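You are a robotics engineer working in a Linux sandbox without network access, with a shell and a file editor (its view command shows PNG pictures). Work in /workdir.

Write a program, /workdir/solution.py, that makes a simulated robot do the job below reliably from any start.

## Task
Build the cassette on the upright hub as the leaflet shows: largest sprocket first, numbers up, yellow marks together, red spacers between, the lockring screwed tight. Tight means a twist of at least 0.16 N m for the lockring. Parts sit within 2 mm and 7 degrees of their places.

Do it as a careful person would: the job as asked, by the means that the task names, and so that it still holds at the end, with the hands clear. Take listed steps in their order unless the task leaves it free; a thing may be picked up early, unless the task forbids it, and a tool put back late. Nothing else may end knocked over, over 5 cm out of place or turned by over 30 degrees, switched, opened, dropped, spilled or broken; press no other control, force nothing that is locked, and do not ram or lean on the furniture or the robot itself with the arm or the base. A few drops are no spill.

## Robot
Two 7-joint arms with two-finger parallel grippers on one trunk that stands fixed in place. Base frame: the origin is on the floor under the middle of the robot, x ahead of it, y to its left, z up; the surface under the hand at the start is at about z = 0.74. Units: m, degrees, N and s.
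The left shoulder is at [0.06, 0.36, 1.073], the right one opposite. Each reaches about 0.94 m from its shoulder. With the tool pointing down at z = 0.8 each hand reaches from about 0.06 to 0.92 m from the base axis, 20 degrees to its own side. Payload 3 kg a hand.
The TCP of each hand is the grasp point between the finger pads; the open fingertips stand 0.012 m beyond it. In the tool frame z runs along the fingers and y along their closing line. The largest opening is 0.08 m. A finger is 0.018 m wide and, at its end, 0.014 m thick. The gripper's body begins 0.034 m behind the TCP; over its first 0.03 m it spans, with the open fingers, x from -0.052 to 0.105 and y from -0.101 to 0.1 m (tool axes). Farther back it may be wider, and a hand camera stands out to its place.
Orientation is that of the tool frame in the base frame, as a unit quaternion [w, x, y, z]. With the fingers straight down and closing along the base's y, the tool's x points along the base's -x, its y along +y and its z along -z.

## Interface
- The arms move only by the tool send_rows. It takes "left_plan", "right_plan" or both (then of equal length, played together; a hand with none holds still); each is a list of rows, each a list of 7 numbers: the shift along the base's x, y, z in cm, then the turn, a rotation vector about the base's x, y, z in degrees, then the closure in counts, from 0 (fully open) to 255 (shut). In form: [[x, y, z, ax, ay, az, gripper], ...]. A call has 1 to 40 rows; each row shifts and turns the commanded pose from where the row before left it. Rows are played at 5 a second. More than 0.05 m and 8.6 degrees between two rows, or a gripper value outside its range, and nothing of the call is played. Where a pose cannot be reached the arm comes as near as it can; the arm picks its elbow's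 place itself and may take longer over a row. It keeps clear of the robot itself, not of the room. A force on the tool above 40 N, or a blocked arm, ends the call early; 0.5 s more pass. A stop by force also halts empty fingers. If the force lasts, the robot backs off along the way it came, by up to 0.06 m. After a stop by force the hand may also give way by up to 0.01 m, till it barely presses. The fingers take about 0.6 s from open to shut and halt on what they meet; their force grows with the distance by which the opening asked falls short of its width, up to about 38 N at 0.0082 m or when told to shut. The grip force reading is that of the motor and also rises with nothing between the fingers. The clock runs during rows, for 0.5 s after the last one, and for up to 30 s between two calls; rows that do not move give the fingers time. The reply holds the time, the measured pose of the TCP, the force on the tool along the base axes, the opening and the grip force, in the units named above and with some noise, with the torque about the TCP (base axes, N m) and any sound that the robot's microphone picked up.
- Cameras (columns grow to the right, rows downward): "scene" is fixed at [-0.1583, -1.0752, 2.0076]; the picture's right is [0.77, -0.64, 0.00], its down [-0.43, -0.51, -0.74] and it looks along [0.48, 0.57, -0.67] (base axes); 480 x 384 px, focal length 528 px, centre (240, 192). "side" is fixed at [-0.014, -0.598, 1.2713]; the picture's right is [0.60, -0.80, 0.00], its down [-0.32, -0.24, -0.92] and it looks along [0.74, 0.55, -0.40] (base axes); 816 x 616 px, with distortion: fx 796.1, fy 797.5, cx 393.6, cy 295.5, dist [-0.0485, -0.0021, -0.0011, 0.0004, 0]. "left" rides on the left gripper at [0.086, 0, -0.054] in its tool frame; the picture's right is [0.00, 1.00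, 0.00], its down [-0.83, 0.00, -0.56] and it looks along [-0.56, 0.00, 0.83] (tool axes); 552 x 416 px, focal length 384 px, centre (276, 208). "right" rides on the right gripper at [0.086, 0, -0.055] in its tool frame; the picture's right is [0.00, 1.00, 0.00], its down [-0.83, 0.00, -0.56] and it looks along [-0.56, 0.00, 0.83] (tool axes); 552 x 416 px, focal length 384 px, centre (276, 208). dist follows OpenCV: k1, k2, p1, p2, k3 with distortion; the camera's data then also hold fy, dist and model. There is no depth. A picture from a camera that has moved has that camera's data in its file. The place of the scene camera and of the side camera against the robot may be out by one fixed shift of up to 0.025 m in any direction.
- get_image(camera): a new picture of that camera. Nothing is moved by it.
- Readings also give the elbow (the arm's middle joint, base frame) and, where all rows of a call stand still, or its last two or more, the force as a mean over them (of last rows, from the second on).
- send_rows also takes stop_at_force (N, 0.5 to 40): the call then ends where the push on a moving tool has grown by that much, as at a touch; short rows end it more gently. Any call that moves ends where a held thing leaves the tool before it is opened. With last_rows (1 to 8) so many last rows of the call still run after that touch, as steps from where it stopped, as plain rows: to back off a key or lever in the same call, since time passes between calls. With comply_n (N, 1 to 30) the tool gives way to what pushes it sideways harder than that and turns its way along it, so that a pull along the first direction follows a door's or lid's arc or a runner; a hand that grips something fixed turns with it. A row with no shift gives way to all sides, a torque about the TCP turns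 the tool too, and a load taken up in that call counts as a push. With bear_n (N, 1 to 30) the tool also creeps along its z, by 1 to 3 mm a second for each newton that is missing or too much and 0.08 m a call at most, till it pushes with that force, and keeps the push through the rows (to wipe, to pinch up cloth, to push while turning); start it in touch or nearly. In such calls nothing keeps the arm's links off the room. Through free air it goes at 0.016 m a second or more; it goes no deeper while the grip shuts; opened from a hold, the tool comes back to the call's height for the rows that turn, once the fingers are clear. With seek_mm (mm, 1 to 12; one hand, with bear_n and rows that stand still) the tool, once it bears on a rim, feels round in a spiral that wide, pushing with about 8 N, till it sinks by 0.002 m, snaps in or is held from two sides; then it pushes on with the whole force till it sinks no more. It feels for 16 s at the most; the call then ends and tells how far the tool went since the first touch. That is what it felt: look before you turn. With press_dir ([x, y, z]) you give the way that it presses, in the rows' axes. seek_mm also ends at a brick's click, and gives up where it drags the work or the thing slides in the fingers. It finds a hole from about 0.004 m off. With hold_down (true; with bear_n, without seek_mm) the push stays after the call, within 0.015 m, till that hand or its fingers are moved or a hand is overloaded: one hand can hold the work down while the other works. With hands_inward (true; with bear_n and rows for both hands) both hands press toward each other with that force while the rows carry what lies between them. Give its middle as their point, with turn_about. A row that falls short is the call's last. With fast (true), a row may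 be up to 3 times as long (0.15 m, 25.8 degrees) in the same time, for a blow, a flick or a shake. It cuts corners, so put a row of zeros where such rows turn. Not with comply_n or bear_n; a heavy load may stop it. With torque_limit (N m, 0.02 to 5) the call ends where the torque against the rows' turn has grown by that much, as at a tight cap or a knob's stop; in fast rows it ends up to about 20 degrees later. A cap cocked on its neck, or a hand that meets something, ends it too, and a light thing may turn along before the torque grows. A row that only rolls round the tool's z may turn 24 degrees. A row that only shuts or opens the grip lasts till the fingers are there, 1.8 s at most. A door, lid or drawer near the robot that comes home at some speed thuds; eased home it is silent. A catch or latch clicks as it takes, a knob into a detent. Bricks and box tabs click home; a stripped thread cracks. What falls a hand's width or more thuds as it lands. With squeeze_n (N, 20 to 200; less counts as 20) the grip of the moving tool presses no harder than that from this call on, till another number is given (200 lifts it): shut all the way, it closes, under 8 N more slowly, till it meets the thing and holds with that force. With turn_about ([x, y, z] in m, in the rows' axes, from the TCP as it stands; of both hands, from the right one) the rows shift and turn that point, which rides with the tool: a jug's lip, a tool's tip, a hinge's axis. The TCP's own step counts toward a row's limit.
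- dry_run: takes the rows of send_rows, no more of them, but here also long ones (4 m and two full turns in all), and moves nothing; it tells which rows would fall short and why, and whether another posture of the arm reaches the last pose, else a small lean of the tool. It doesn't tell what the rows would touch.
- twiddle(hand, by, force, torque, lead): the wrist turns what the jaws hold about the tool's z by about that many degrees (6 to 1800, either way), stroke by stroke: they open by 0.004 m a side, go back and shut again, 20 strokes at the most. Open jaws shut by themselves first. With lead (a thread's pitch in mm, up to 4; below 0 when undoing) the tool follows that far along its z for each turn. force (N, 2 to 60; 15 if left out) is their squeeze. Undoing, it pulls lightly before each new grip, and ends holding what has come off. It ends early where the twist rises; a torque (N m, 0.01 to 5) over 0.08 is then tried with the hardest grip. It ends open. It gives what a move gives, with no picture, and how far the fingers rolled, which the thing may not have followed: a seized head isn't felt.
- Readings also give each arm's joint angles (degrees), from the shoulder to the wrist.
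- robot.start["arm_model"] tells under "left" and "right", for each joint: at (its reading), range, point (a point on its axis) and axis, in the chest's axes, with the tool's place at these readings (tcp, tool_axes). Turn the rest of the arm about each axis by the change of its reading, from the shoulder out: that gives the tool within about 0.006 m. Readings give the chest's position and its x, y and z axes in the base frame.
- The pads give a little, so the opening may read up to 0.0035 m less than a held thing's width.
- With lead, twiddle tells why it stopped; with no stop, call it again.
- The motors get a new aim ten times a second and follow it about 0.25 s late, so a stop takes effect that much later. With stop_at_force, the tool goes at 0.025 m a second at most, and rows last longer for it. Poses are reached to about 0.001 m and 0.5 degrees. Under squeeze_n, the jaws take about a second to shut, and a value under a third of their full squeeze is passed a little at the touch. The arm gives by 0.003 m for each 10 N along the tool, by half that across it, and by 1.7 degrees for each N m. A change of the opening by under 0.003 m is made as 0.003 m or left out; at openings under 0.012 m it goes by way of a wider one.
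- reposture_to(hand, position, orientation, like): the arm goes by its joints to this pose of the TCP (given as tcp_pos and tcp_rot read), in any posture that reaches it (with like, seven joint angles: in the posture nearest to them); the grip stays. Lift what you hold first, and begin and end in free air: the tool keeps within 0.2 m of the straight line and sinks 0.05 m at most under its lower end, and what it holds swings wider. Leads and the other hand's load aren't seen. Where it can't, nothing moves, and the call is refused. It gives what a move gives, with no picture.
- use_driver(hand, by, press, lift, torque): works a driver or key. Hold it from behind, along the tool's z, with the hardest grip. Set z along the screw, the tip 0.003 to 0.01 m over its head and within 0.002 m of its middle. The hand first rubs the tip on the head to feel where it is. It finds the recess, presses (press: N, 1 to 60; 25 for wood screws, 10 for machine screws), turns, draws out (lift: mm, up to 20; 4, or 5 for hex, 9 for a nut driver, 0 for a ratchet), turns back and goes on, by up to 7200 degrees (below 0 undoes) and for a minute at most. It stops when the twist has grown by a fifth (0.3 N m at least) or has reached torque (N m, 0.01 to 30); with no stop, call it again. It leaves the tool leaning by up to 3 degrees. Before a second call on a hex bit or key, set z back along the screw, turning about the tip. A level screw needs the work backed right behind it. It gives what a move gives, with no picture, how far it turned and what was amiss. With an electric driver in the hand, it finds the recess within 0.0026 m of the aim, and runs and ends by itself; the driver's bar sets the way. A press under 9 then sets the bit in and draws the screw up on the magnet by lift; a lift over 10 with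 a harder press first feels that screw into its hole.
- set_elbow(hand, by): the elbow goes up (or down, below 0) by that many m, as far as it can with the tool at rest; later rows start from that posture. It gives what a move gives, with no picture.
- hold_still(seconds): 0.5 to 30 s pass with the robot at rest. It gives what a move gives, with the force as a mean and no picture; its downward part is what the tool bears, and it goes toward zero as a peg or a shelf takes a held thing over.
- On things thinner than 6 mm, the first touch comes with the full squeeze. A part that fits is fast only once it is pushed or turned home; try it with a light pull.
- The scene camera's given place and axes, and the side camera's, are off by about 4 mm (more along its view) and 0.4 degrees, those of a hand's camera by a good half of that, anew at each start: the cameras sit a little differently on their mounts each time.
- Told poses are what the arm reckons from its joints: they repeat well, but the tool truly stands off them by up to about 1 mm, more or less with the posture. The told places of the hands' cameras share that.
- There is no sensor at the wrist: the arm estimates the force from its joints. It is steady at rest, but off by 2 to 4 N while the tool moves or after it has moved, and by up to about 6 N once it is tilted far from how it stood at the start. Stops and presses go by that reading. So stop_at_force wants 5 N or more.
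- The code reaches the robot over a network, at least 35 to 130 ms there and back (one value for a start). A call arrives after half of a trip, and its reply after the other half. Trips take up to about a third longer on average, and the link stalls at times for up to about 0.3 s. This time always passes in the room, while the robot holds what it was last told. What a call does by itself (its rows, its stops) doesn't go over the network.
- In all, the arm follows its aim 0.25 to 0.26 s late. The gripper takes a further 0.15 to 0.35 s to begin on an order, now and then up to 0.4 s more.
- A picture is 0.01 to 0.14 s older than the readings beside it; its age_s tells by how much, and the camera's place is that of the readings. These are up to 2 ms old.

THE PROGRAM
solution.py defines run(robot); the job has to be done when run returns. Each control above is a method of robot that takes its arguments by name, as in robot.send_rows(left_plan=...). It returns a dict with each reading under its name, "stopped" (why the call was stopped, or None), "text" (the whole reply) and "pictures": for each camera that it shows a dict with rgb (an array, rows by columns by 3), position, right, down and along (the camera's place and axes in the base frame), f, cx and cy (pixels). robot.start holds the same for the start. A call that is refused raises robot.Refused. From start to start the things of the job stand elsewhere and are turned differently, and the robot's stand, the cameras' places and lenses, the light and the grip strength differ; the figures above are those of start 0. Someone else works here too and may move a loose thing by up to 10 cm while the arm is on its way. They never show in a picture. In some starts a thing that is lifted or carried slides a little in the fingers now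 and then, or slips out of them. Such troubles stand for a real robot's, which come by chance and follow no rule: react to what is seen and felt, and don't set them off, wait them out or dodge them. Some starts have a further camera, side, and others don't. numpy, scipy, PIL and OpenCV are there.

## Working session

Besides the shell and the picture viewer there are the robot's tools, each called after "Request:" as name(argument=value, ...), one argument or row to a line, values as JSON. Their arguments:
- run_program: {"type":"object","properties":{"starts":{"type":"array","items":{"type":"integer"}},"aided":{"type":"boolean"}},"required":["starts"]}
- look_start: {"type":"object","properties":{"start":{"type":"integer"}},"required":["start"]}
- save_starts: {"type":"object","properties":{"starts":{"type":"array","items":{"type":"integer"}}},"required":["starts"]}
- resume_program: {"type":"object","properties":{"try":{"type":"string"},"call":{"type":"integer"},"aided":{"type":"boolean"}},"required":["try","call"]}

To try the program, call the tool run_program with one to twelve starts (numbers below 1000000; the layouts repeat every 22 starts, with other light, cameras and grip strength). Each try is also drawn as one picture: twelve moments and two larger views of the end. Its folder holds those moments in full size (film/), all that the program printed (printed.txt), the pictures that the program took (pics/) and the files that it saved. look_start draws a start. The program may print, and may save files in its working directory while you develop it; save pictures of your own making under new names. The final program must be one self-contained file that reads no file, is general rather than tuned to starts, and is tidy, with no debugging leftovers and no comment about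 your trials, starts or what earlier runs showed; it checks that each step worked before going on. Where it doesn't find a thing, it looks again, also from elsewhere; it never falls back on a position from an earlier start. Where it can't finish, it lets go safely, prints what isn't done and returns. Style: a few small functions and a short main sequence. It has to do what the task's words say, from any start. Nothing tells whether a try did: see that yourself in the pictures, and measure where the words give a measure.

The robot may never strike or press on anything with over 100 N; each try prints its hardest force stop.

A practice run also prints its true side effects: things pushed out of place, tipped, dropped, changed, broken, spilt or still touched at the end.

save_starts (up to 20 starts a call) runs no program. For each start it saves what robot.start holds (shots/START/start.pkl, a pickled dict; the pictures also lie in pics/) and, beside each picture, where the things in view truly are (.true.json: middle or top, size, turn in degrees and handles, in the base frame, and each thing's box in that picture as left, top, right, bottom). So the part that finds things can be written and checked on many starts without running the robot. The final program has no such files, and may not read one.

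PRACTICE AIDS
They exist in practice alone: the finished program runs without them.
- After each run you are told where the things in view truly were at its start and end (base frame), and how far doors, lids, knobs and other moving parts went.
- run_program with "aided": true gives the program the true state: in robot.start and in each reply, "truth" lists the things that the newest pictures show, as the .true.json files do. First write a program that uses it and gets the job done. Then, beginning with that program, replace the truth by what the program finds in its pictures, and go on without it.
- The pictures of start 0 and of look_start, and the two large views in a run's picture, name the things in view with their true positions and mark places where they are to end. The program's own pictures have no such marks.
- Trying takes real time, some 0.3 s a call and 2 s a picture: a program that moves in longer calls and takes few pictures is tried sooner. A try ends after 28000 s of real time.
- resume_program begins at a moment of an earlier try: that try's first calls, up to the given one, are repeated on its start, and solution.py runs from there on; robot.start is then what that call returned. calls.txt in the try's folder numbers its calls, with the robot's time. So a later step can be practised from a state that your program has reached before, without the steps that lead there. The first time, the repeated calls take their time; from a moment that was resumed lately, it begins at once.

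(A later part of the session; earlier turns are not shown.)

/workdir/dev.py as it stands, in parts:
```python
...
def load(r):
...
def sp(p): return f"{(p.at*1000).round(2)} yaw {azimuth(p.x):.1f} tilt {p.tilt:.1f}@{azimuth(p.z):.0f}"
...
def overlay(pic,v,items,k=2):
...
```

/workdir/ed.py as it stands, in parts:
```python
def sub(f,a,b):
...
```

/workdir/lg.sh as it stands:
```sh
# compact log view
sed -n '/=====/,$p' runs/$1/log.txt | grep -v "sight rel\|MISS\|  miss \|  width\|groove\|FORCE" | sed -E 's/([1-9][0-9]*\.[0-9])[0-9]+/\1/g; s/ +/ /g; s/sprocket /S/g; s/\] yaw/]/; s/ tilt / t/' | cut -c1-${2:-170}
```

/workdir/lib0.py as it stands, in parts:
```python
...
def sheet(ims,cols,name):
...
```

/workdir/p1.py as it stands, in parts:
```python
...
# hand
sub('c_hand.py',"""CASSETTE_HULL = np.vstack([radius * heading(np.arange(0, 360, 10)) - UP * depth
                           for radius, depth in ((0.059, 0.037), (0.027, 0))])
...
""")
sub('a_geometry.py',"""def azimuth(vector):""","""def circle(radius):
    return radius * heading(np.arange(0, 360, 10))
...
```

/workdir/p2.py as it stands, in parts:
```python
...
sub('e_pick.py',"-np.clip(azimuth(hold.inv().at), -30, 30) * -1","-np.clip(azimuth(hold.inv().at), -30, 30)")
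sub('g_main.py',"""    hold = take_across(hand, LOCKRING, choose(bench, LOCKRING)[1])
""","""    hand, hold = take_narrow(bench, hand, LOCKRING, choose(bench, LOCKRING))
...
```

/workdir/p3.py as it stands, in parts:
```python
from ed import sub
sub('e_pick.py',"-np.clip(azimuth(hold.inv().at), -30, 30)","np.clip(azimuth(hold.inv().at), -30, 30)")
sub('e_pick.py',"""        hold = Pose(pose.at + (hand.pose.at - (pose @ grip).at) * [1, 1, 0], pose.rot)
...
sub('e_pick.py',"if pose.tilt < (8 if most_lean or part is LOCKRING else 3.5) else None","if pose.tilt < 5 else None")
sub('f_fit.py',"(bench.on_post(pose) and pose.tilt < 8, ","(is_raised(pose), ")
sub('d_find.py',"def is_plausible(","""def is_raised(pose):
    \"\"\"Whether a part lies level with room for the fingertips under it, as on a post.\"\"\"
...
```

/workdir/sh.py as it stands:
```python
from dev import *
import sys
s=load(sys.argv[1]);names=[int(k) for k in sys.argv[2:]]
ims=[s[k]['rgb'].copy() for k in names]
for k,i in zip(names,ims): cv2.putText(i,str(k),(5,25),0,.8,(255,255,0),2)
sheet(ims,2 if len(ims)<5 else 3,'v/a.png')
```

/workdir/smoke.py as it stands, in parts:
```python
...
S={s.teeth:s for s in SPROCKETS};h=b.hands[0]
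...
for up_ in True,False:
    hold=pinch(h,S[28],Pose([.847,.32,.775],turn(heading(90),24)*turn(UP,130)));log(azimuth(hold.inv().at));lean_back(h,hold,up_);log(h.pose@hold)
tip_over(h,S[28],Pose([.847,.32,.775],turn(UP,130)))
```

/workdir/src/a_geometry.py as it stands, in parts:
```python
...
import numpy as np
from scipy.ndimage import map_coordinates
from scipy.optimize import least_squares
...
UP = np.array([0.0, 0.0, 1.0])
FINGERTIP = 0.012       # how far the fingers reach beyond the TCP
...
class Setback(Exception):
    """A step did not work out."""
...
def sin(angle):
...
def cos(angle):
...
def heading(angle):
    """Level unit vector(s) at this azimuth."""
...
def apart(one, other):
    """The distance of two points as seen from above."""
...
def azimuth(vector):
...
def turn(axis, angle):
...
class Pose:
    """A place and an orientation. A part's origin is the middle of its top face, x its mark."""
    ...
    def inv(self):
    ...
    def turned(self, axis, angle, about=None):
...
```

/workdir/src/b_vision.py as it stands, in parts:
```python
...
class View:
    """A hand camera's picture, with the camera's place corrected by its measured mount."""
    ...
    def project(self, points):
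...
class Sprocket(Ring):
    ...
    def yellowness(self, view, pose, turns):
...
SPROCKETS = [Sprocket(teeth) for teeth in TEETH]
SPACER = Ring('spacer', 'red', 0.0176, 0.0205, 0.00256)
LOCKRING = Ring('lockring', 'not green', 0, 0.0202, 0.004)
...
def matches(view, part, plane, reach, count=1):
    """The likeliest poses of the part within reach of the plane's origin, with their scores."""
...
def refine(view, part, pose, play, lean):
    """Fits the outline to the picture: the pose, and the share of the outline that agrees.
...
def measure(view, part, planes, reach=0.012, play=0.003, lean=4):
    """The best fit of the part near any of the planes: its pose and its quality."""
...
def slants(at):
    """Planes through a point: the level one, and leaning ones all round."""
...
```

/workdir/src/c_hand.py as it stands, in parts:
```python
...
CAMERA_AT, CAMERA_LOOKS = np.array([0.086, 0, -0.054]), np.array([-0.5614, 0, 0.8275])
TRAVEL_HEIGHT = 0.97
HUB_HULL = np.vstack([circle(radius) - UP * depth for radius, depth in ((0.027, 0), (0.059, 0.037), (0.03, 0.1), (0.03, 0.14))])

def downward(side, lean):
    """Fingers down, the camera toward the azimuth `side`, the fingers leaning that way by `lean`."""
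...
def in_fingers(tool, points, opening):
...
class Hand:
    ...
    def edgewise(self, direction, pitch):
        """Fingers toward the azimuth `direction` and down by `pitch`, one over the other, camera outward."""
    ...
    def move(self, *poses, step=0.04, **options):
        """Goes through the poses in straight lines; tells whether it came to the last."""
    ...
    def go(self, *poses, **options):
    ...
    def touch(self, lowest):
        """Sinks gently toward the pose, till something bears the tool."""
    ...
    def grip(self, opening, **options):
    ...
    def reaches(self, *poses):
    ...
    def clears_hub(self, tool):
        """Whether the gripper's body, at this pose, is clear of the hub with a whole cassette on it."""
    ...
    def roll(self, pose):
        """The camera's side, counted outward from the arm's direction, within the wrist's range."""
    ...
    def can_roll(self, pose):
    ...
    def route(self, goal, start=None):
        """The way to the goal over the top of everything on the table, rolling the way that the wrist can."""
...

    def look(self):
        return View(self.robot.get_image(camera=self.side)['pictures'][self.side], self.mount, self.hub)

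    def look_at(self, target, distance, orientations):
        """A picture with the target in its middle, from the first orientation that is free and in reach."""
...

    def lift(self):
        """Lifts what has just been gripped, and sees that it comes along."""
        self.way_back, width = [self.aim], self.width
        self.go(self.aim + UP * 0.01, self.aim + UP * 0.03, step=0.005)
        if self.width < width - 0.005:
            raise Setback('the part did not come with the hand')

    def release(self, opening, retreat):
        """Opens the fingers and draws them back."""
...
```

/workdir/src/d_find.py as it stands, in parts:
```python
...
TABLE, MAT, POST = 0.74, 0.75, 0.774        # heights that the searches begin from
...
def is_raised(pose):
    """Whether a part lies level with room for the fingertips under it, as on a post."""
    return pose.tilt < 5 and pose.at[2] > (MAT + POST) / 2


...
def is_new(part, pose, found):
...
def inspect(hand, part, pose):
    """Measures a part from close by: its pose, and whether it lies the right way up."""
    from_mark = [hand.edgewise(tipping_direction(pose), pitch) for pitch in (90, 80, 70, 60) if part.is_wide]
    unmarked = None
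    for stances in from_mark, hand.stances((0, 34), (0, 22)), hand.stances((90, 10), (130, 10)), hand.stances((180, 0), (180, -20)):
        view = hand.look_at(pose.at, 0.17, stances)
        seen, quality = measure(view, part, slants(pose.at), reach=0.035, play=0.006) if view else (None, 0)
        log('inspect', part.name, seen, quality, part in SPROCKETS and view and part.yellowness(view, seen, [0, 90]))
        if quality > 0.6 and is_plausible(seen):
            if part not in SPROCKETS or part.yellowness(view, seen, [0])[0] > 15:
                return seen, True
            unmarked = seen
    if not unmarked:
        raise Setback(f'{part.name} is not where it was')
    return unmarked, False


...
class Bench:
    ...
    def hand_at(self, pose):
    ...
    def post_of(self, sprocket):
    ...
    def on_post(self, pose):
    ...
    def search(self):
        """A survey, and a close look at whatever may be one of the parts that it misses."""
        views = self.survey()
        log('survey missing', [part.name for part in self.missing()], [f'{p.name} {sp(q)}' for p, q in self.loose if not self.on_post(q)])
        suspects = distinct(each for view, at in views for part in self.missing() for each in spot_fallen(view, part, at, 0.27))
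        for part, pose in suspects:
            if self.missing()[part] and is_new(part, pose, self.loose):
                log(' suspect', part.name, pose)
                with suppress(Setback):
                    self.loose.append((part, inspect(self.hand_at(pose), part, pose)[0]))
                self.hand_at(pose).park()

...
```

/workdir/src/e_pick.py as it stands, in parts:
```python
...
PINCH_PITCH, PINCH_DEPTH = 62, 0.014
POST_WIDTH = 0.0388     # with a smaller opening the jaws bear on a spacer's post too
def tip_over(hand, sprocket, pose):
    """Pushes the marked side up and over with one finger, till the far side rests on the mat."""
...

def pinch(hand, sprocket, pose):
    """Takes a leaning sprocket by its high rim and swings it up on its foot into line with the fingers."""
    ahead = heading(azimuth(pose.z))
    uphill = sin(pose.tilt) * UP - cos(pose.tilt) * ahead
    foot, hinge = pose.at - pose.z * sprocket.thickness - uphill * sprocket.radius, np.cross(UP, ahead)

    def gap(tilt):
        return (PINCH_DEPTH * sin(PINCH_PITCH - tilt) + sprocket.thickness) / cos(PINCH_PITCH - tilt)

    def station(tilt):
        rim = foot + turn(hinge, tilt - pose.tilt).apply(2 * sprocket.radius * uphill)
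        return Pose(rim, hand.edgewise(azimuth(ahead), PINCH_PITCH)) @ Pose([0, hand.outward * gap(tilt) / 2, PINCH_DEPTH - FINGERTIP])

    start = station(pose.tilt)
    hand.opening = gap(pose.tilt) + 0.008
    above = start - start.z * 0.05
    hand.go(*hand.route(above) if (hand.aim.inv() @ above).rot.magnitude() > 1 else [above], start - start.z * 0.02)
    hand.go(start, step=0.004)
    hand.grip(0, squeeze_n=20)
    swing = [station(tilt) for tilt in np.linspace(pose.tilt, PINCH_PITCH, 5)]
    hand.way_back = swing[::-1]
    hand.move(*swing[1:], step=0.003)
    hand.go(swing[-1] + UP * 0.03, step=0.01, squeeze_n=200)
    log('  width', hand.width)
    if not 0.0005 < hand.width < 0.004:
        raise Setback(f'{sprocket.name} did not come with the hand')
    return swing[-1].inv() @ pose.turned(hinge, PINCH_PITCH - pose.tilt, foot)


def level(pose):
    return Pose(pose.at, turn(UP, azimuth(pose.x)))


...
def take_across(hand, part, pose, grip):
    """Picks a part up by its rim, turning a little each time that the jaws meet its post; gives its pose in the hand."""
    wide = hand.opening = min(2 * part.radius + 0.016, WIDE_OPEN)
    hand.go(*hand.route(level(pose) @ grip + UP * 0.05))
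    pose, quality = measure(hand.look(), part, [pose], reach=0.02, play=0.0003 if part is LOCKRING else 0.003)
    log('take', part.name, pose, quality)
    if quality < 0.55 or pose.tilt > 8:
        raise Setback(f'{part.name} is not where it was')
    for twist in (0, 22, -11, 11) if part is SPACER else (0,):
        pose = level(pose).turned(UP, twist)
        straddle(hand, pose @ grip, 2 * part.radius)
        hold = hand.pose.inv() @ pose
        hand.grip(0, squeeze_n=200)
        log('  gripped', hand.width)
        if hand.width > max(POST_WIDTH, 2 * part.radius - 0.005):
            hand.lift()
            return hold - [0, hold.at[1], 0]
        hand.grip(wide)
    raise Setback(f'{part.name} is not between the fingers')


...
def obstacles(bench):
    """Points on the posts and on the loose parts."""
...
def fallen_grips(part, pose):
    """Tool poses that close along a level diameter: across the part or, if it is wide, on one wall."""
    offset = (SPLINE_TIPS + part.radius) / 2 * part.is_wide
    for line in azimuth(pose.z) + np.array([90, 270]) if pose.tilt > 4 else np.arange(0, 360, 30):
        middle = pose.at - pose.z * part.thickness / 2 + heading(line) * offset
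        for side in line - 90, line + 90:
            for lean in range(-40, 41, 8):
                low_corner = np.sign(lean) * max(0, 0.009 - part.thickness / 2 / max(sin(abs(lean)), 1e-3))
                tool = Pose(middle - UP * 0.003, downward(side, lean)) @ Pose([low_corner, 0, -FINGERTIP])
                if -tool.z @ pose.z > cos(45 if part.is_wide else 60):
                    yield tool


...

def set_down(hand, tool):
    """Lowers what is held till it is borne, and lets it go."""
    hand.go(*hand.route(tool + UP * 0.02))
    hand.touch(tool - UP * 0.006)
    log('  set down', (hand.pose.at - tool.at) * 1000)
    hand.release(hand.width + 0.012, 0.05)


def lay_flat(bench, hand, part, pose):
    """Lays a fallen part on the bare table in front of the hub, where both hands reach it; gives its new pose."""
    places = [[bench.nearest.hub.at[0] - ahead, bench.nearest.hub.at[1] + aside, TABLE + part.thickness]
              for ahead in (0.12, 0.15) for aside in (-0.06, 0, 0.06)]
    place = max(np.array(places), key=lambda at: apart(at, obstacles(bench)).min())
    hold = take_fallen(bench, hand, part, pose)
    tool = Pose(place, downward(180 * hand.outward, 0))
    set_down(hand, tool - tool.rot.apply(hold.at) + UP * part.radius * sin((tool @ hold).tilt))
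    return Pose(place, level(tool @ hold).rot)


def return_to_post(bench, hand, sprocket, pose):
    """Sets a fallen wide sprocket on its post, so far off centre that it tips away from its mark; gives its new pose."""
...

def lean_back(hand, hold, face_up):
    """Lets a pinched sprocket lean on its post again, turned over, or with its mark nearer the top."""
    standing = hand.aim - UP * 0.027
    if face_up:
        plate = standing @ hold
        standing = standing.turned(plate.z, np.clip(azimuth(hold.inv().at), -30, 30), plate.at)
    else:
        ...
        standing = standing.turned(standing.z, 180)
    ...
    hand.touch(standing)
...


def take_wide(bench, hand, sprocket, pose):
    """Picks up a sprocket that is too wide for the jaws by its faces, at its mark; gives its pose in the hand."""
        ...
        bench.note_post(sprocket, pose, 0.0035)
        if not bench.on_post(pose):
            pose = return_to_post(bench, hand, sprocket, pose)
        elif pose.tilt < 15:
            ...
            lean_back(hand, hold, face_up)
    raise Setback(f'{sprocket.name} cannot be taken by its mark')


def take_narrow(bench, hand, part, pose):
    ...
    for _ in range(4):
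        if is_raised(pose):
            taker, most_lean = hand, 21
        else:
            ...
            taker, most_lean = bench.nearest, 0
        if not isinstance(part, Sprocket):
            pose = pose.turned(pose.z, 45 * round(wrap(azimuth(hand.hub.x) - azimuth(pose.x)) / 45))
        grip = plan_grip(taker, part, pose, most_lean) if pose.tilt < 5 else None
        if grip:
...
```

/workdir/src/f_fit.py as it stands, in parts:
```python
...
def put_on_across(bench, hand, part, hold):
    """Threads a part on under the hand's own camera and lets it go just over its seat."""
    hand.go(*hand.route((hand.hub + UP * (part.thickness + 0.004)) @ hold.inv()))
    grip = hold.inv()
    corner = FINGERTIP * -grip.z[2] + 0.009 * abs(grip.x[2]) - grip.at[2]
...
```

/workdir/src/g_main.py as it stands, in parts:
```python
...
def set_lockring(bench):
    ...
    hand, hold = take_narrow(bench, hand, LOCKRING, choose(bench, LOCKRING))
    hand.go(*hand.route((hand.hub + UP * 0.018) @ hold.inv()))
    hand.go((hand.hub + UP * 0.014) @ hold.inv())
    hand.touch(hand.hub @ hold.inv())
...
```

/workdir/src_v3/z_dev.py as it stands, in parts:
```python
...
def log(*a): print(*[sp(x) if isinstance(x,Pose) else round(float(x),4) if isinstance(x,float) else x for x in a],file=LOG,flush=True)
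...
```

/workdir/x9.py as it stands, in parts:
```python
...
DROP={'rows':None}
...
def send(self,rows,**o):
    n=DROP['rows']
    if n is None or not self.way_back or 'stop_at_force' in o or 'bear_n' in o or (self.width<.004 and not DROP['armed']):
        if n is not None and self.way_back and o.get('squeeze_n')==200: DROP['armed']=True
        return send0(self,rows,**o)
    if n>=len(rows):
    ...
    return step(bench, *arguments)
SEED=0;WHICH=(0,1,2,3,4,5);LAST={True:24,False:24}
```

View /workdir/runs/036_start1/film.png

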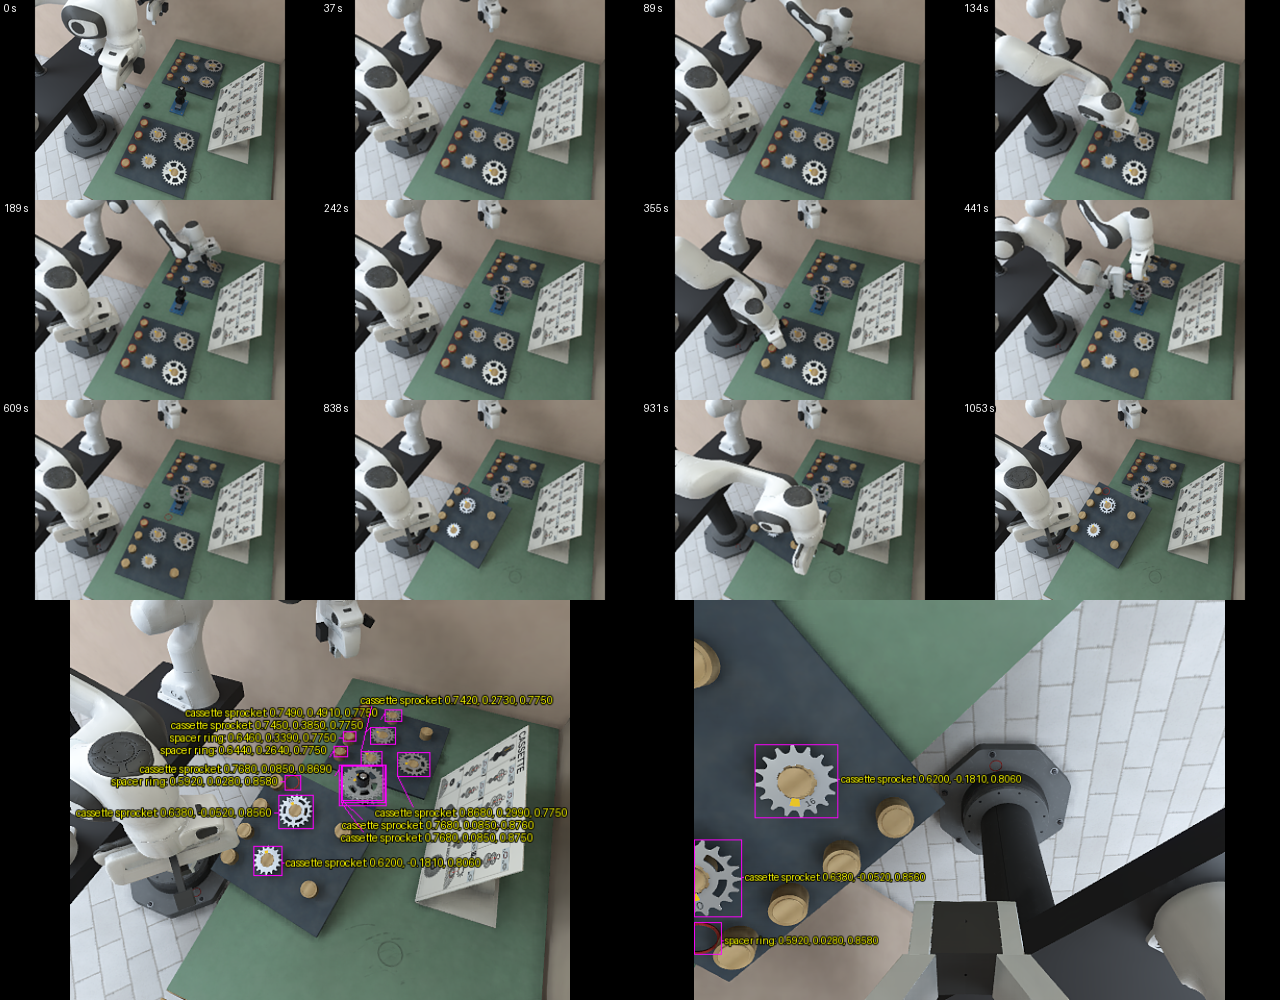

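```bash
cd /workdir && sh lg.sh 036_start1 150 | grep -v "None\|SEAT.* 0.0[0-9]*$" | sed -E 's/(\[[0-9]+\]){6,}/[..]/' | head -32; cat > t13.py <<'EOF'
from dev import *
s=load('036_start1');ims=[]
for k in (69,70):
    v=View(s[k],s[k]['mount']);at=np.array([.638,-.105,.7766])
    sc,g=matches(v,SPACER,Pose(at),.02)[0];p,q=refine(v,SPACER,g,.005,4);print(k,sc,sp(p),q,[round(float(m[0])) for m in matches(v,SPACER,Pose([.66,-.18,.7766]),.27,6)])
    x,y=v.project(at).astype(int);ims.append(overlay(s[k],v,[(SPACER,p)],4)[max(0,y*4-160):y*4+160,max(0,x*4-160):x*4+160])
sheet(ims,2,'v/a.png')
EOF
python t13.py
```

```text
===== S28 [872.4 457.3 777.5] -160.4 t0.2@-6
[32]inspect S28 [873.0 458.4 776.2] -160.2 t0.1@-2 1.0 [101.4 0. ]
[33]inspect S28 [879.1 460.3 775.1] -158.7 t23.0@20 0.991 [119.8 0. ]
DROP left [874.6 459.5 850.5] 110.1 t152.2@20
 mark off -1.0 True
 reached [ 0.07 0.68 -5.2] 0.0 t0.1@-8 release -0.0348
[37]SEAT S28 [-0.21 -0.11 -0.09] 1.0 t0.3 76 0.99
===== spacer [ 650.4 -330.1 777.6] 92.5 t0.9@-118
grip spacer side -134 lean -15.0
[38]take spacer [ 649.9 -329.8 777.4] -177.5 t0.2@84 0.9167
 gripped 0.0399
DROP right [ 659.2 -293.4 970.7] -132.4 t165.0@46
SETBACK dropped
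[..]survey missing ['spacer'] ['lockring [595.9 13.0 748.5] -0.0 t2.4@-127']
===== spacer [ 642.8 -180.5 778.5] 93.7 t1.1@-168
grip spacer side -134 lean -15.0
[50]take spacer [ 642.0 -180.2 777.4] -176.4 t0.2@81 0.9
 gripped 0.0402
 reached [ 0.16 -0.19 -5.1] -0.2 t0.3@15 release -0.0259
[53]SEAT spacer [-0.49 -0.3 -1.3] -0.1 t3.6 177 1.0
===== S26 [ 870.6 -286.1 776.5] 176.9 t0.4@159
[54]inspect S26 [ 870.9 -285.5 776.2] 176.9 t0.2@65 1.0 [134.1 0. ]
[55]inspect S26 [ 877.8 -285.9 775.1] 177.3 t24.8@-2 1.0 [109.8 0. ]
DROP right [ 867.5 -286. 839.6] -92.2 t151.8@-2
 mark off 0.2224 True
 reached [-0.17 0.22 -6.3] 0.0 t0.1@-10 release -0.0162
[59]SEAT S26 [0.04 0.04 0.35] 0.2 t0.3 58 0.91
===== spacer [ 638.0 -105.9 777.7] -86.3 t0.7@-170
grip spacer side -134 lean -15.0
[60]take spacer [ 638.4 -105.1 777.2] -176.4 t0.3@54 0.9
 gripped 0.0402
DROP right [ 637.1 -106.9 799.8] -131.6 t164.8@49
69 55.72534 [ 637.16 -105.12  775.31] yaw 0.0 tilt 0.8@-31 0.925 [66, 56, 7, 7, 7, 7]
70 55.80146 [ 639.48 -105.52  778.4 ] yaw 0.0 tilt 0.7@102 0.925 [56, 35, 6, 6, 6, 6]
```

View /workdir/v/a.png

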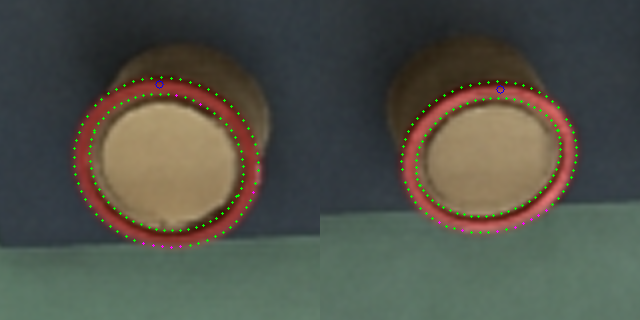

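```bash
cd /workdir && python sh.py 036_start1 45 46 47 48
```

```text
(no output)
```

View /workdir/v/a.png

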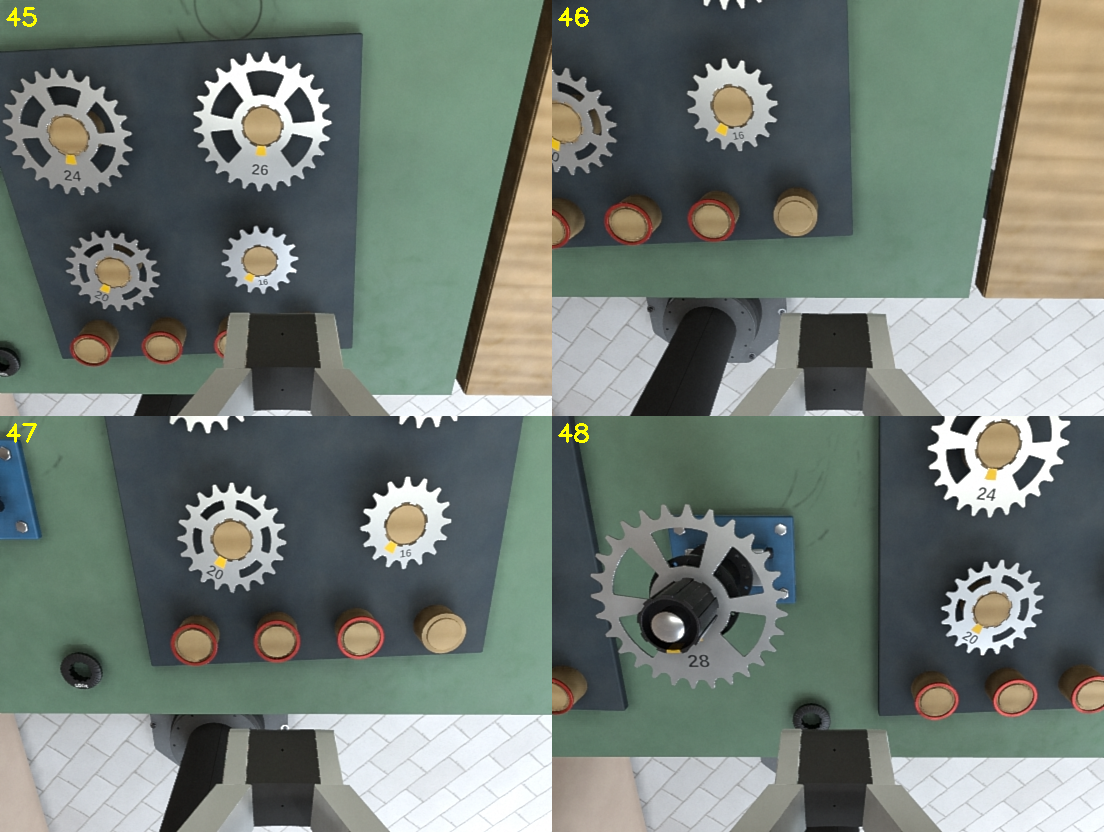

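```bash
cd /workdir && grep -i -c "thud" runs/036_start1/*.txt; ls runs/036_start1/film | head -20; python - <<'EOF'
from dev import *
import glob
s=load('036_start1');f=sorted(glob.glob('runs/036_start1/film/*'))
a=cv2.imread(f[6])[...,::-1];print(a.shape)
ims=[cv2.resize(a,(1104,832),interpolation=cv2.INTER_CUBIC),np.vstack([np.hstack([s[41]['rgb'],s[44]['rgb']])])]
cv2.imwrite('v/a.png',np.vstack(ims)[...,::-1])
EOF
```

```text
runs/036_start1/calls.txt:0
runs/036_start1/log.txt:0
runs/036_start1/printed.txt:0
00_0s.png
01_37s.png
02_89s.png
03_134s.png
04_189s.png
05_242s.png
06_355s.png
07_441s.png
08_609s.png
09_838s.png
10_931s.png
11_1053s.png
(400, 640, 3)
```

View /workdir/v/a.png

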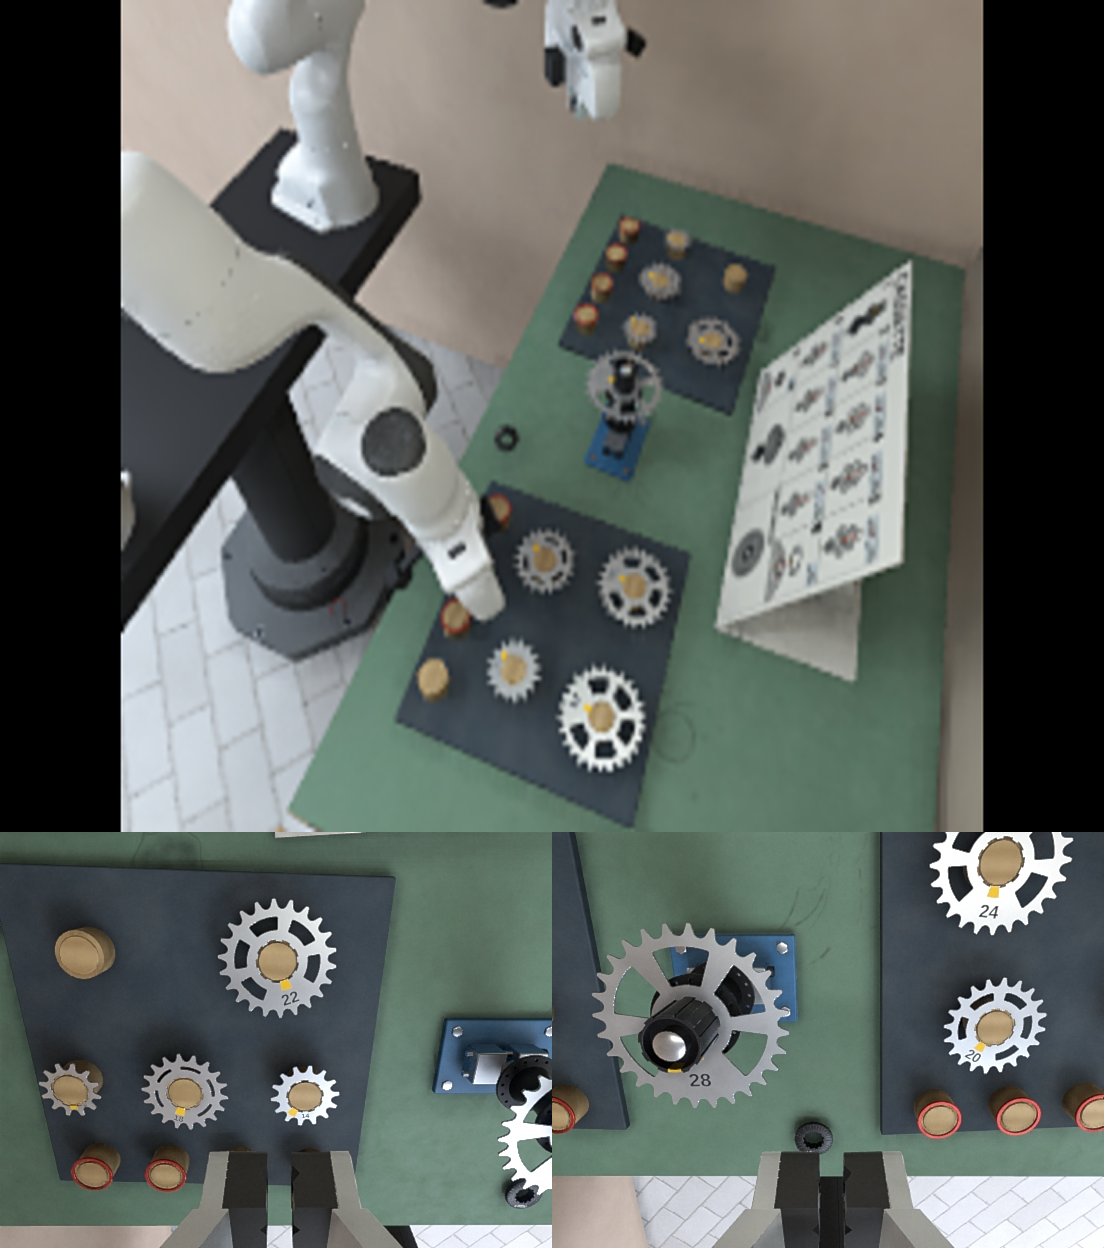

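```bash
cd /workdir && cat > p4.py <<'EOF'
from ed import sub
sub('c_hand.py',"TRAVEL_HEIGHT = 0.97\n","TRAVEL_HEIGHT, CARRY_HEIGHT = 0.97, 0.82\n")
sub('c_hand.py',"""    def look(self):""","""    def carry(self, goal, girth):
        \"\"\"Takes what is held, within `girth` of the TCP, to the goal, no higher than the posts and the hub demand.\"\"\"
        start, hull, poses = self.aim, self.hub.at + HUB_HULL, []
        swing = self.outward * (self.roll(goal) - self.roll(start))
        rest = (goal.rot * (turn(UP, swing) * start.rot).inv()).as_rotvec()
        for share in np.linspace(0, 1, int(max(apart(goal.at, start.at) / 0.035, abs(swing) / 20)) + 2):
            at = start.at + share * (goal.at - start.at)
            lowest = np.max(hull[apart(hull, at) < girth + 0.025, 2], initial=0) + 0.024
            pose = Pose([*at[:2], max(lowest, CARRY_HEIGHT)], Rotation.from_rotvec(share * rest) * turn(UP, share * swing) * start.rot)
            while not self.clears_hub(pose):
                pose += UP * 0.01
            poses.append(pose)
        heights = maximum_filter1d([pose.at[2] for pose in poses], 3)
        self.go(*map(at_least, poses, heights), goal)

    def look(self):""")
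sub('a_geometry.py',"import map_coordinates","import map_coordinates, maximum_filter1d")
sub('c_hand.py',"""    def lift(self):""","""    def shut(self):
        \"\"\"Closes the jaws gently, then with their full force.\"\"\"
        self.grip(0, squeeze_n=20)
        self.grip(0, squeeze_n=200)

    def lift(self, shift):""")
sub('c_hand.py',"self.go(self.aim + UP * 0.01, self.aim + UP * 0.03, step=0.005)","self.go(self.aim + shift / 3, self.aim + shift, step=0.005)")
sub('d_find.py',"""    for stances in from_mark, hand.stances((0, 34), (0, 22)), hand.stances((90, 10), (130, 10)), hand.stances((180, 0), (180, -20)):
        view = hand.look_at(pose.at, 0.17, stances)
        seen, quality = measure(view, part, slants(pose.at), reach=0.035, play=0.006) if view else (None, 0)
        log('inspect', part.name, seen, quality, part in SPROCKETS and view and part.yellowness(view, seen, [0, 90]))
""","""    from_above = hand.stances((0, 34), (0, 22))
    for distance, stances in ((0.17, from_mark + from_above), (0.27, from_above),
                              (0.22, hand.stances((180, 0), (130, 0))), (0.22, hand.stances((260, 0), (70, 0), (30, -10)))):
        view = hand.look_at(pose.at, distance, stances)
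        if not view:
            continue
        flat, aslant = (measure(view, part, planes, reach=0.035, play=0.006) for planes in ([Pose(pose.at)], slants(pose.at)))
        seen, quality = flat if flat[1] > aslant[1] - 0.05 else aslant
        log('inspect', part.name, seen, quality, part.yellowness(view, seen, [0]) if part in SPROCKETS else '')
""")
sub('d_find.py',"""                    self.loose.append((part, inspect(self.hand_at(pose), part, pose)[0]))
""","""                    seen, _ = inspect(self.hand_at(pose), part, pose)
                    self.loose += [(part, seen)] * is_new(part, seen, self.loose)
""")
sub('d_find.py',"return pose.tilt < 5 and pose.at[2] > (MAT + POST) / 2","return pose.tilt < 7 and pose.at[2] > (MAT + POST) / 2")
s=open('src/e_pick.py').read()
a=s.index("def pinch(");b=s.index("def level(")
s=s[:a]+'''def swing_up(hand, sprocket, pose):
    """How the fingers follow a leaning sprocket's high rim as it swings up on its foot into line with them.

    Gives the tool's poses, the opening that the first needs, and the sprocket's pose in the hand at the last.
    """
    ahead = heading(azimuth(pose.z))
    uphill = sin(pose.tilt) * UP - cos(pose.tilt) * ahead
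    foot, hinge = pose.at - pose.z * sprocket.thickness - uphill * sprocket.radius, np.cross(UP, ahead)
    angles, path = np.linspace(PINCH_PITCH - pose.tilt, 0, 5), []
    gaps = (PINCH_DEPTH * sin(angles) + sprocket.thickness) / cos(angles)
    for angle, gap in zip(angles[0] - angles, gaps):
        rim = Pose(foot + turn(hinge, angle).apply(2 * sprocket.radius * uphill), hand.edgewise(azimuth(ahead), PINCH_PITCH))
        path.append(rim @ Pose([0, hand.outward * gap / 2, PINCH_DEPTH - FINGERTIP]))
    return path, gaps[0] + 0.008, path[-1].inv() @ pose.turned(hinge, angles[0], foot)


def pinch(hand, sprocket, pose):
    """Takes a leaning sprocket by its faces; gives its pose in the hand."""
    path, hand.opening, hold = swing_up(hand, sprocket, pose)
    above = path[0] - path[0].z * 0.05
    hand.go(*hand.route(above) if (hand.aim.inv() @ above).rot.magnitude() > 1 else [above], path[0] - path[0].z * 0.02)
    hand.go(path[0], step=0.004)
    hand.grip(0, squeeze_n=20)
    hand.way_back = path[::-1]
    hand.move(*path[1:], step=0.003)
    hand.go(path[-1] + UP * 0.03, step=0.01, squeeze_n=200)
    log('  width', hand.width)
    if not 0.0005 < hand.width < 0.004:
        raise Setback(f'{sprocket.name} did not come with the hand')
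    return hold


'''+s[b:]
a=s.index("def lean_back(");b=s.index("def take_wide(")
s=s[:a]+'''def lean_on_post(bench, hand, sprocket, hold, face_up):
    """Lets a pinched sprocket lean on its post again: turned over, or with its mark nearer the top."""
    post, fingers = bench.post_of(sprocket), Pose([0, 0, 0], hand.edgewise(0, PINCH_PITCH))
    foot = np.array([post[0] + 0.007 + np.sqrt(sprocket.radius ** 2 - (POST - MAT) ** 2), post[1], MAT])
    middle = foot - fingers.z * sprocket.radius
    tool = fingers + middle - fingers.rot.apply(hold.at)
    hand.go(*hand.route(tool + UP * 0.08))
    if face_up:
        tool = tool.turned((tool @ hold).z, np.clip(azimuth(hold.inv().at), -30, 30), middle)
    else:
        hand.go(tool.turned(tool.z, -90 * hand.outward) + UP * 0.08)
        tool = tool.turned(tool.z, 180)
    hand.go(tool + UP * 0.08, tool + UP * 0.01, step=0.02)
    hand.touch(tool + UP * 0.001)
    hand.release(0.03, 0.05)
    return Pose(post, (tool @ hold).rot)


def can_pinch(bench, hand, sprocket, pose):
    """Whether the sprocket leans so that the hand gets at its high rim."""
    (tool, *rest), opening, _ = swing_up(hand, sprocket, pose)
    free = bench.on_post(pose) or not in_fingers(tool, obstacles(bench), opening - 0.004).any()
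    return pose.tilt > 15 and free and hand.can_roll(tool) and hand.clears_hub(tool) and hand.reaches(*hand.route(tool), *rest)


'''+s[b:]
a=s.index("        if not bench.on_post(pose):\n            pose = return");b=s.index("    raise Setback(f'{sprocket.name} cannot be taken")
s=s[:a]+'''        if pose.tilt <= 15 and bench.on_post(pose):
            tip_over(hand, sprocket, pose)
        elif can_pinch(bench, hand, sprocket, pose):
            hold = pinch(hand, sprocket, pose)
            log('  mark off', azimuth(hold.inv().at), face_up)
            if face_up and abs(azimuth(hold.inv().at)) < 20:
                return hold
            pose = lean_on_post(bench, hand, sprocket, hold, face_up)
        else:
            pose = return_to_post(bench, hand, sprocket, pose)
'''+s[b:]
a=s.index("        if is_raised(pose):\n            taker");b=s.index("        if not isinstance(part, Sprocket):\n            pose = pose.turned(pose.z")
s=s[:a]+'''        if not is_raised(pose) and part is not LOCKRING:
            pose, face_up = inspect(hand, part, pose)
            if not face_up:
                raise Setback(f'{part.name} lies upside down')
        taker, most_lean = (hand, 21) if is_raised(pose) else (bench.nearest, 3)
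'''+s[b:]
open('src/e_pick.py','w').write(s)
sub('e_pick.py',"if pose.tilt < 5 else None","if pose.tilt < 7 else None")
sub('e_pick.py',"""        hand.grip(0, squeeze_n=200)
        log('  gripped', hand.width)
""","""        hand.shut()
        log('  gripped', hand.width)
""")
sub('e_pick.py',"""            hand.lift()
            return hold -""","""            hand.lift(UP * 0.03)
            return hold -""")
sub('e_pick.py',"""            hand.grip(0, squeeze_n=200)
            log('  gripped', hand.width, width)
            if abs(hand.width - width) > 0.009:""","""            hand.shut()
            log('  gripped', hand.width, width)
            if abs(hand.width - width) > 0.009 or not part.is_wide and hand.width < POST_WIDTH:""")
sub('e_pick.py',"""            hand.lift()
            hand.go(way_in[-2])
""","""            hand.lift(-tool.z * 0.06)
            hand.go(hand.aim + heading(azimuth(pose.at - hand.hub.at)) * max(0, 0.1 + part.radius - apart((hand.aim @ hold).at, hand.hub.at)))
""")
sub('e_pick.py',"""def set_down(hand, tool):""","""def set_down(hand, tool, girth):""")
sub('e_pick.py',"    hand.go(*hand.route(tool + UP * 0.02))\n","    hand.carry(tool + UP * 0.02, girth)\n")
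sub('e_pick.py',"            set_down(hand, tool)\n","            set_down(hand, tool, 1.7 * sprocket.radius)\n")
sub('e_pick.py',"sin((tool @ hold).tilt))\n","sin((tool @ hold).tilt), part.radius)\n")
sub('e_pick.py',"middle - UP * 0.003,","middle - UP * 0.0035,")
sub('f_fit.py',"    hand.go(*hand.route((hand.hub + UP * (part.thickness + 0.004)) @ hold.inv()))\n","    hand.carry((hand.hub + UP * (part.thickness + 0.004)) @ hold.inv(), part.radius)\n")
sub('g_main.py',"    hand.go(*hand.route((hand.hub + UP * 0.018) @ hold.inv()))\n","    hand.carry((hand.hub + UP * 0.018) @ hold.inv(), LOCKRING.radius)\n")
sub('x9.py',"""    if n is None or not self.way_back or 'stop_at_force' in o or 'bear_n' in o or (self.width<.004 and not DROP['armed']):
        if n is not None and self.way_back and o.get('squeeze_n')==200: DROP['armed']=True
""","""    if n is None or not self.way_back or 'stop_at_force' in o or 'bear_n' in o or (len(self.way_back)>1 and not DROP['armed']):
        if n is not None and self.way_back and o.get('squeeze_n')==200: DROP['armed']=True
""")
sub('x9.py',"LAST={True:24,False:24}","LAST={True:16,False:26}")
sub('smoke.py',"lean_back(h,hold,up_);log(h.pose@hold)","log(lean_on_post(b,h,S[28],hold,up_),h.pose@hold)")
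EOF
python p4.py && cat >> smoke.py <<'EOF'
log(can_pinch(b,h,S[28],Pose([.865,.32,.77],turn(heading(90),24))),can_pinch(b,h,S[28],Pose([.885,.32,.76],turn(heading(90),24))))
go0=h.go;h.go=lambda *p,**o:(print([tuple((q.at*100).round().astype(int).tolist()) for q in p]),go0(*p,**o))
for at,side,lean in(([.62,.4,.81],0,0),([.62,.13,.81],135,-15),([.70,.15,.81],180,0),([.62,0.,.78],0,0)):
    go0(Pose(at,downward(side,lean)));h.carry(Pose([.768,0,.915],downward(side,lean)),.02)
EOF
python smoke.py | tail -13; python mk.py x9.py
```

```text
  set down [-0. -0. -6.]
[648.  -60.  741.6] yaw 62.4 tilt 0.0@0
  width 0.0015
50.0
[840. 320. 776.] yaw 142.2 tilt 62.0@0 [852.94 295.   841.43] yaw 142.2 tilt 62.0@0
  width 0.0015
50.0
[840. 320. 776.] yaw -111.5 tilt 118.0@-180 [848.38 320.   846.59] yaw -111.5 tilt 118.0@-180
True False
[(62, 40, 82), (63, 37, 82), (64, 34, 82), (65, 31, 82), (67, 28, 82), (68, 25, 82), (69, 22, 82), (70, 18, 85), (71, 15, 88), (72, 12, 89), (73, 9, 93), (75, 6, 93), (76, 3, 93), (77, 0, 93), (77, 0, 92)]
[(62, 13, 82), (64, 11, 82), (67, 9, 89), (69, 6, 93), (72, 4, 93), (74, 2, 93), (77, 0, 93), (77, 0, 92)]
[(70, 15, 88), (71, 12, 89), (73, 9, 93), (74, 6, 93), (75, 3, 93), (77, 0, 93), (77, 0, 92)]
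[(62, 0, 88), (65, 0, 89), (68, 0, 93), (71, 0, 93), (74, 0, 93), (77, 0, 93), (77, 0, 92)]
```

```bash
cd /workdir && ls && wc -l src/*.py && cat x9.py && cat mk.py && cat lg.sh
```

```text
cal0.py
cal_left0.pkl
cal_right0.pkl
core0.py
dev.py
e1.py
e2.py
e3.py
e4.py
e5.py
e6.py
e7.py
e8.py
e9.py
ed.py
hub0.py
hubs.py
kin.py
lg.sh
lib0.py
mk.py
p1.py
p2.py
p3.py
p4.py
pics
pin0.py
runs
sh.py
shapefit.py
shots
smoke.py
solution.py
src
src_v1
src_v2
src_v3
start0
t1.py
t10.py
t11.py
t12.py
t13.py
t2.py
t3.py
t4.py
t5.py
t6.py
t7.py
t8.py
t9.py
v
vis0.py
x1.py
x2.py
x3.py
x4.py
x5.py
x6.py
x7.py
x8.py
x9.py
   96 src/a_geometry.py
  224 src/b_vision.py
  200 src/c_hand.py
  235 src/d_find.py
  261 src/e_pick.py
  166 src/f_fit.py
   81 src/g_main.py
   30 src/z_dev.py
 1293 total

import random
DROP={'rows':None}
send0=Hand.send
def send(self,rows,**o):
    n=DROP['rows']
    if n is None or not self.way_back or 'stop_at_force' in o or 'bear_n' in o or (len(self.way_back)>1 and not DROP['armed']):
        if n is not None and self.way_back and o.get('squeeze_n')==200: DROP['armed']=True
        return send0(self,rows,**o)
    if n>=len(rows):
        DROP['rows']-=len(rows);return send0(self,rows,**o)
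    DROP['rows']=None;c=255*(1-min(self.width+.014,.08)/.08)
    rows=rows[:n]+[r[:6]+[c] for r in (rows[n:]+[[0]*7]*3)[:3]]
    send0(self,rows,**o);self.aim=self.pose;log('DROP',self.side,self.pose);self.opening=0
    send0(self,self.rows([self.aim]*7,1,8));self.reading=dict(self.reading,stopped='dropped');return False
Hand.send=send
def run(robot):
    random.seed(int(robot.start['left_tcp_pos'][0]*1e4)+SEED)
    b=Bench(robot)
    try:
        persist(b,Bench.prepare)
        for k,part in enumerate(ORDER):
            if k not in WHICH:
                b.to_fit.append(b.to_fit.pop(0));continue
            DROP.update(rows=random.randint(2,LAST[part.is_wide]),armed=False)
            try: persist(b,fit,part)
            except Setback as e:
                log('GAVE UP',part.name,e);b.clear_away();b.to_fit.pop(0);b.in_work=False
        log('END')
    finally: save()
def persist(bench, step, *arguments):
    for _ in range(2):
        try:
            return step(bench, *arguments)
        except Setback as setback:
            log('SETBACK', setback); [hand.look() for hand in bench.hands]
            bench.clear_away()
            bench.search()
    return step(bench, *arguments)
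SEED=0;WHICH=(0,1,2,3,4,5);LAST={True:16,False:26}
import sys,glob,base64,re
s=''.join(open(f).read() for f in sorted(glob.glob('src/[a-y]_*.py')))+open('src/z_dev.py').read()+open(sys.argv[1]).read()
st=None
if len(sys.argv)>2:
    d=glob.glob(f'runs/{sys.argv[2]}*')[0];st=base64.b64encode(open(f'{d}/state_{sys.argv[3]}.pkl','rb').read())
    t=re.search(rf'STATE {sys.argv[3]} clock (\S+)',open(d+'/log.txt').read())[1];print(d,'clock',t)
    L=open(d+'/calls.txt').read().splitlines();print(*[l[:100] for l in L if t in l[:40]][:3],sep='\n')
open('solution.py','w').write(s+f'\nSTATE={st!r}\n');compile(s,'s','exec')
# compact log view
sed -n '/=====/,$p' runs/$1/log.txt | grep -v "sight rel\|MISS\|  miss \|  width\|groove\|FORCE" | sed -E 's/([1-9][0-9]*\.[0-9])[0-9]+/\1/g; s/ +/ /g; s/sprocket /S/g; s/\] yaw/]/; s/ tilt / t/' | cut -c1-${2:-170}
```

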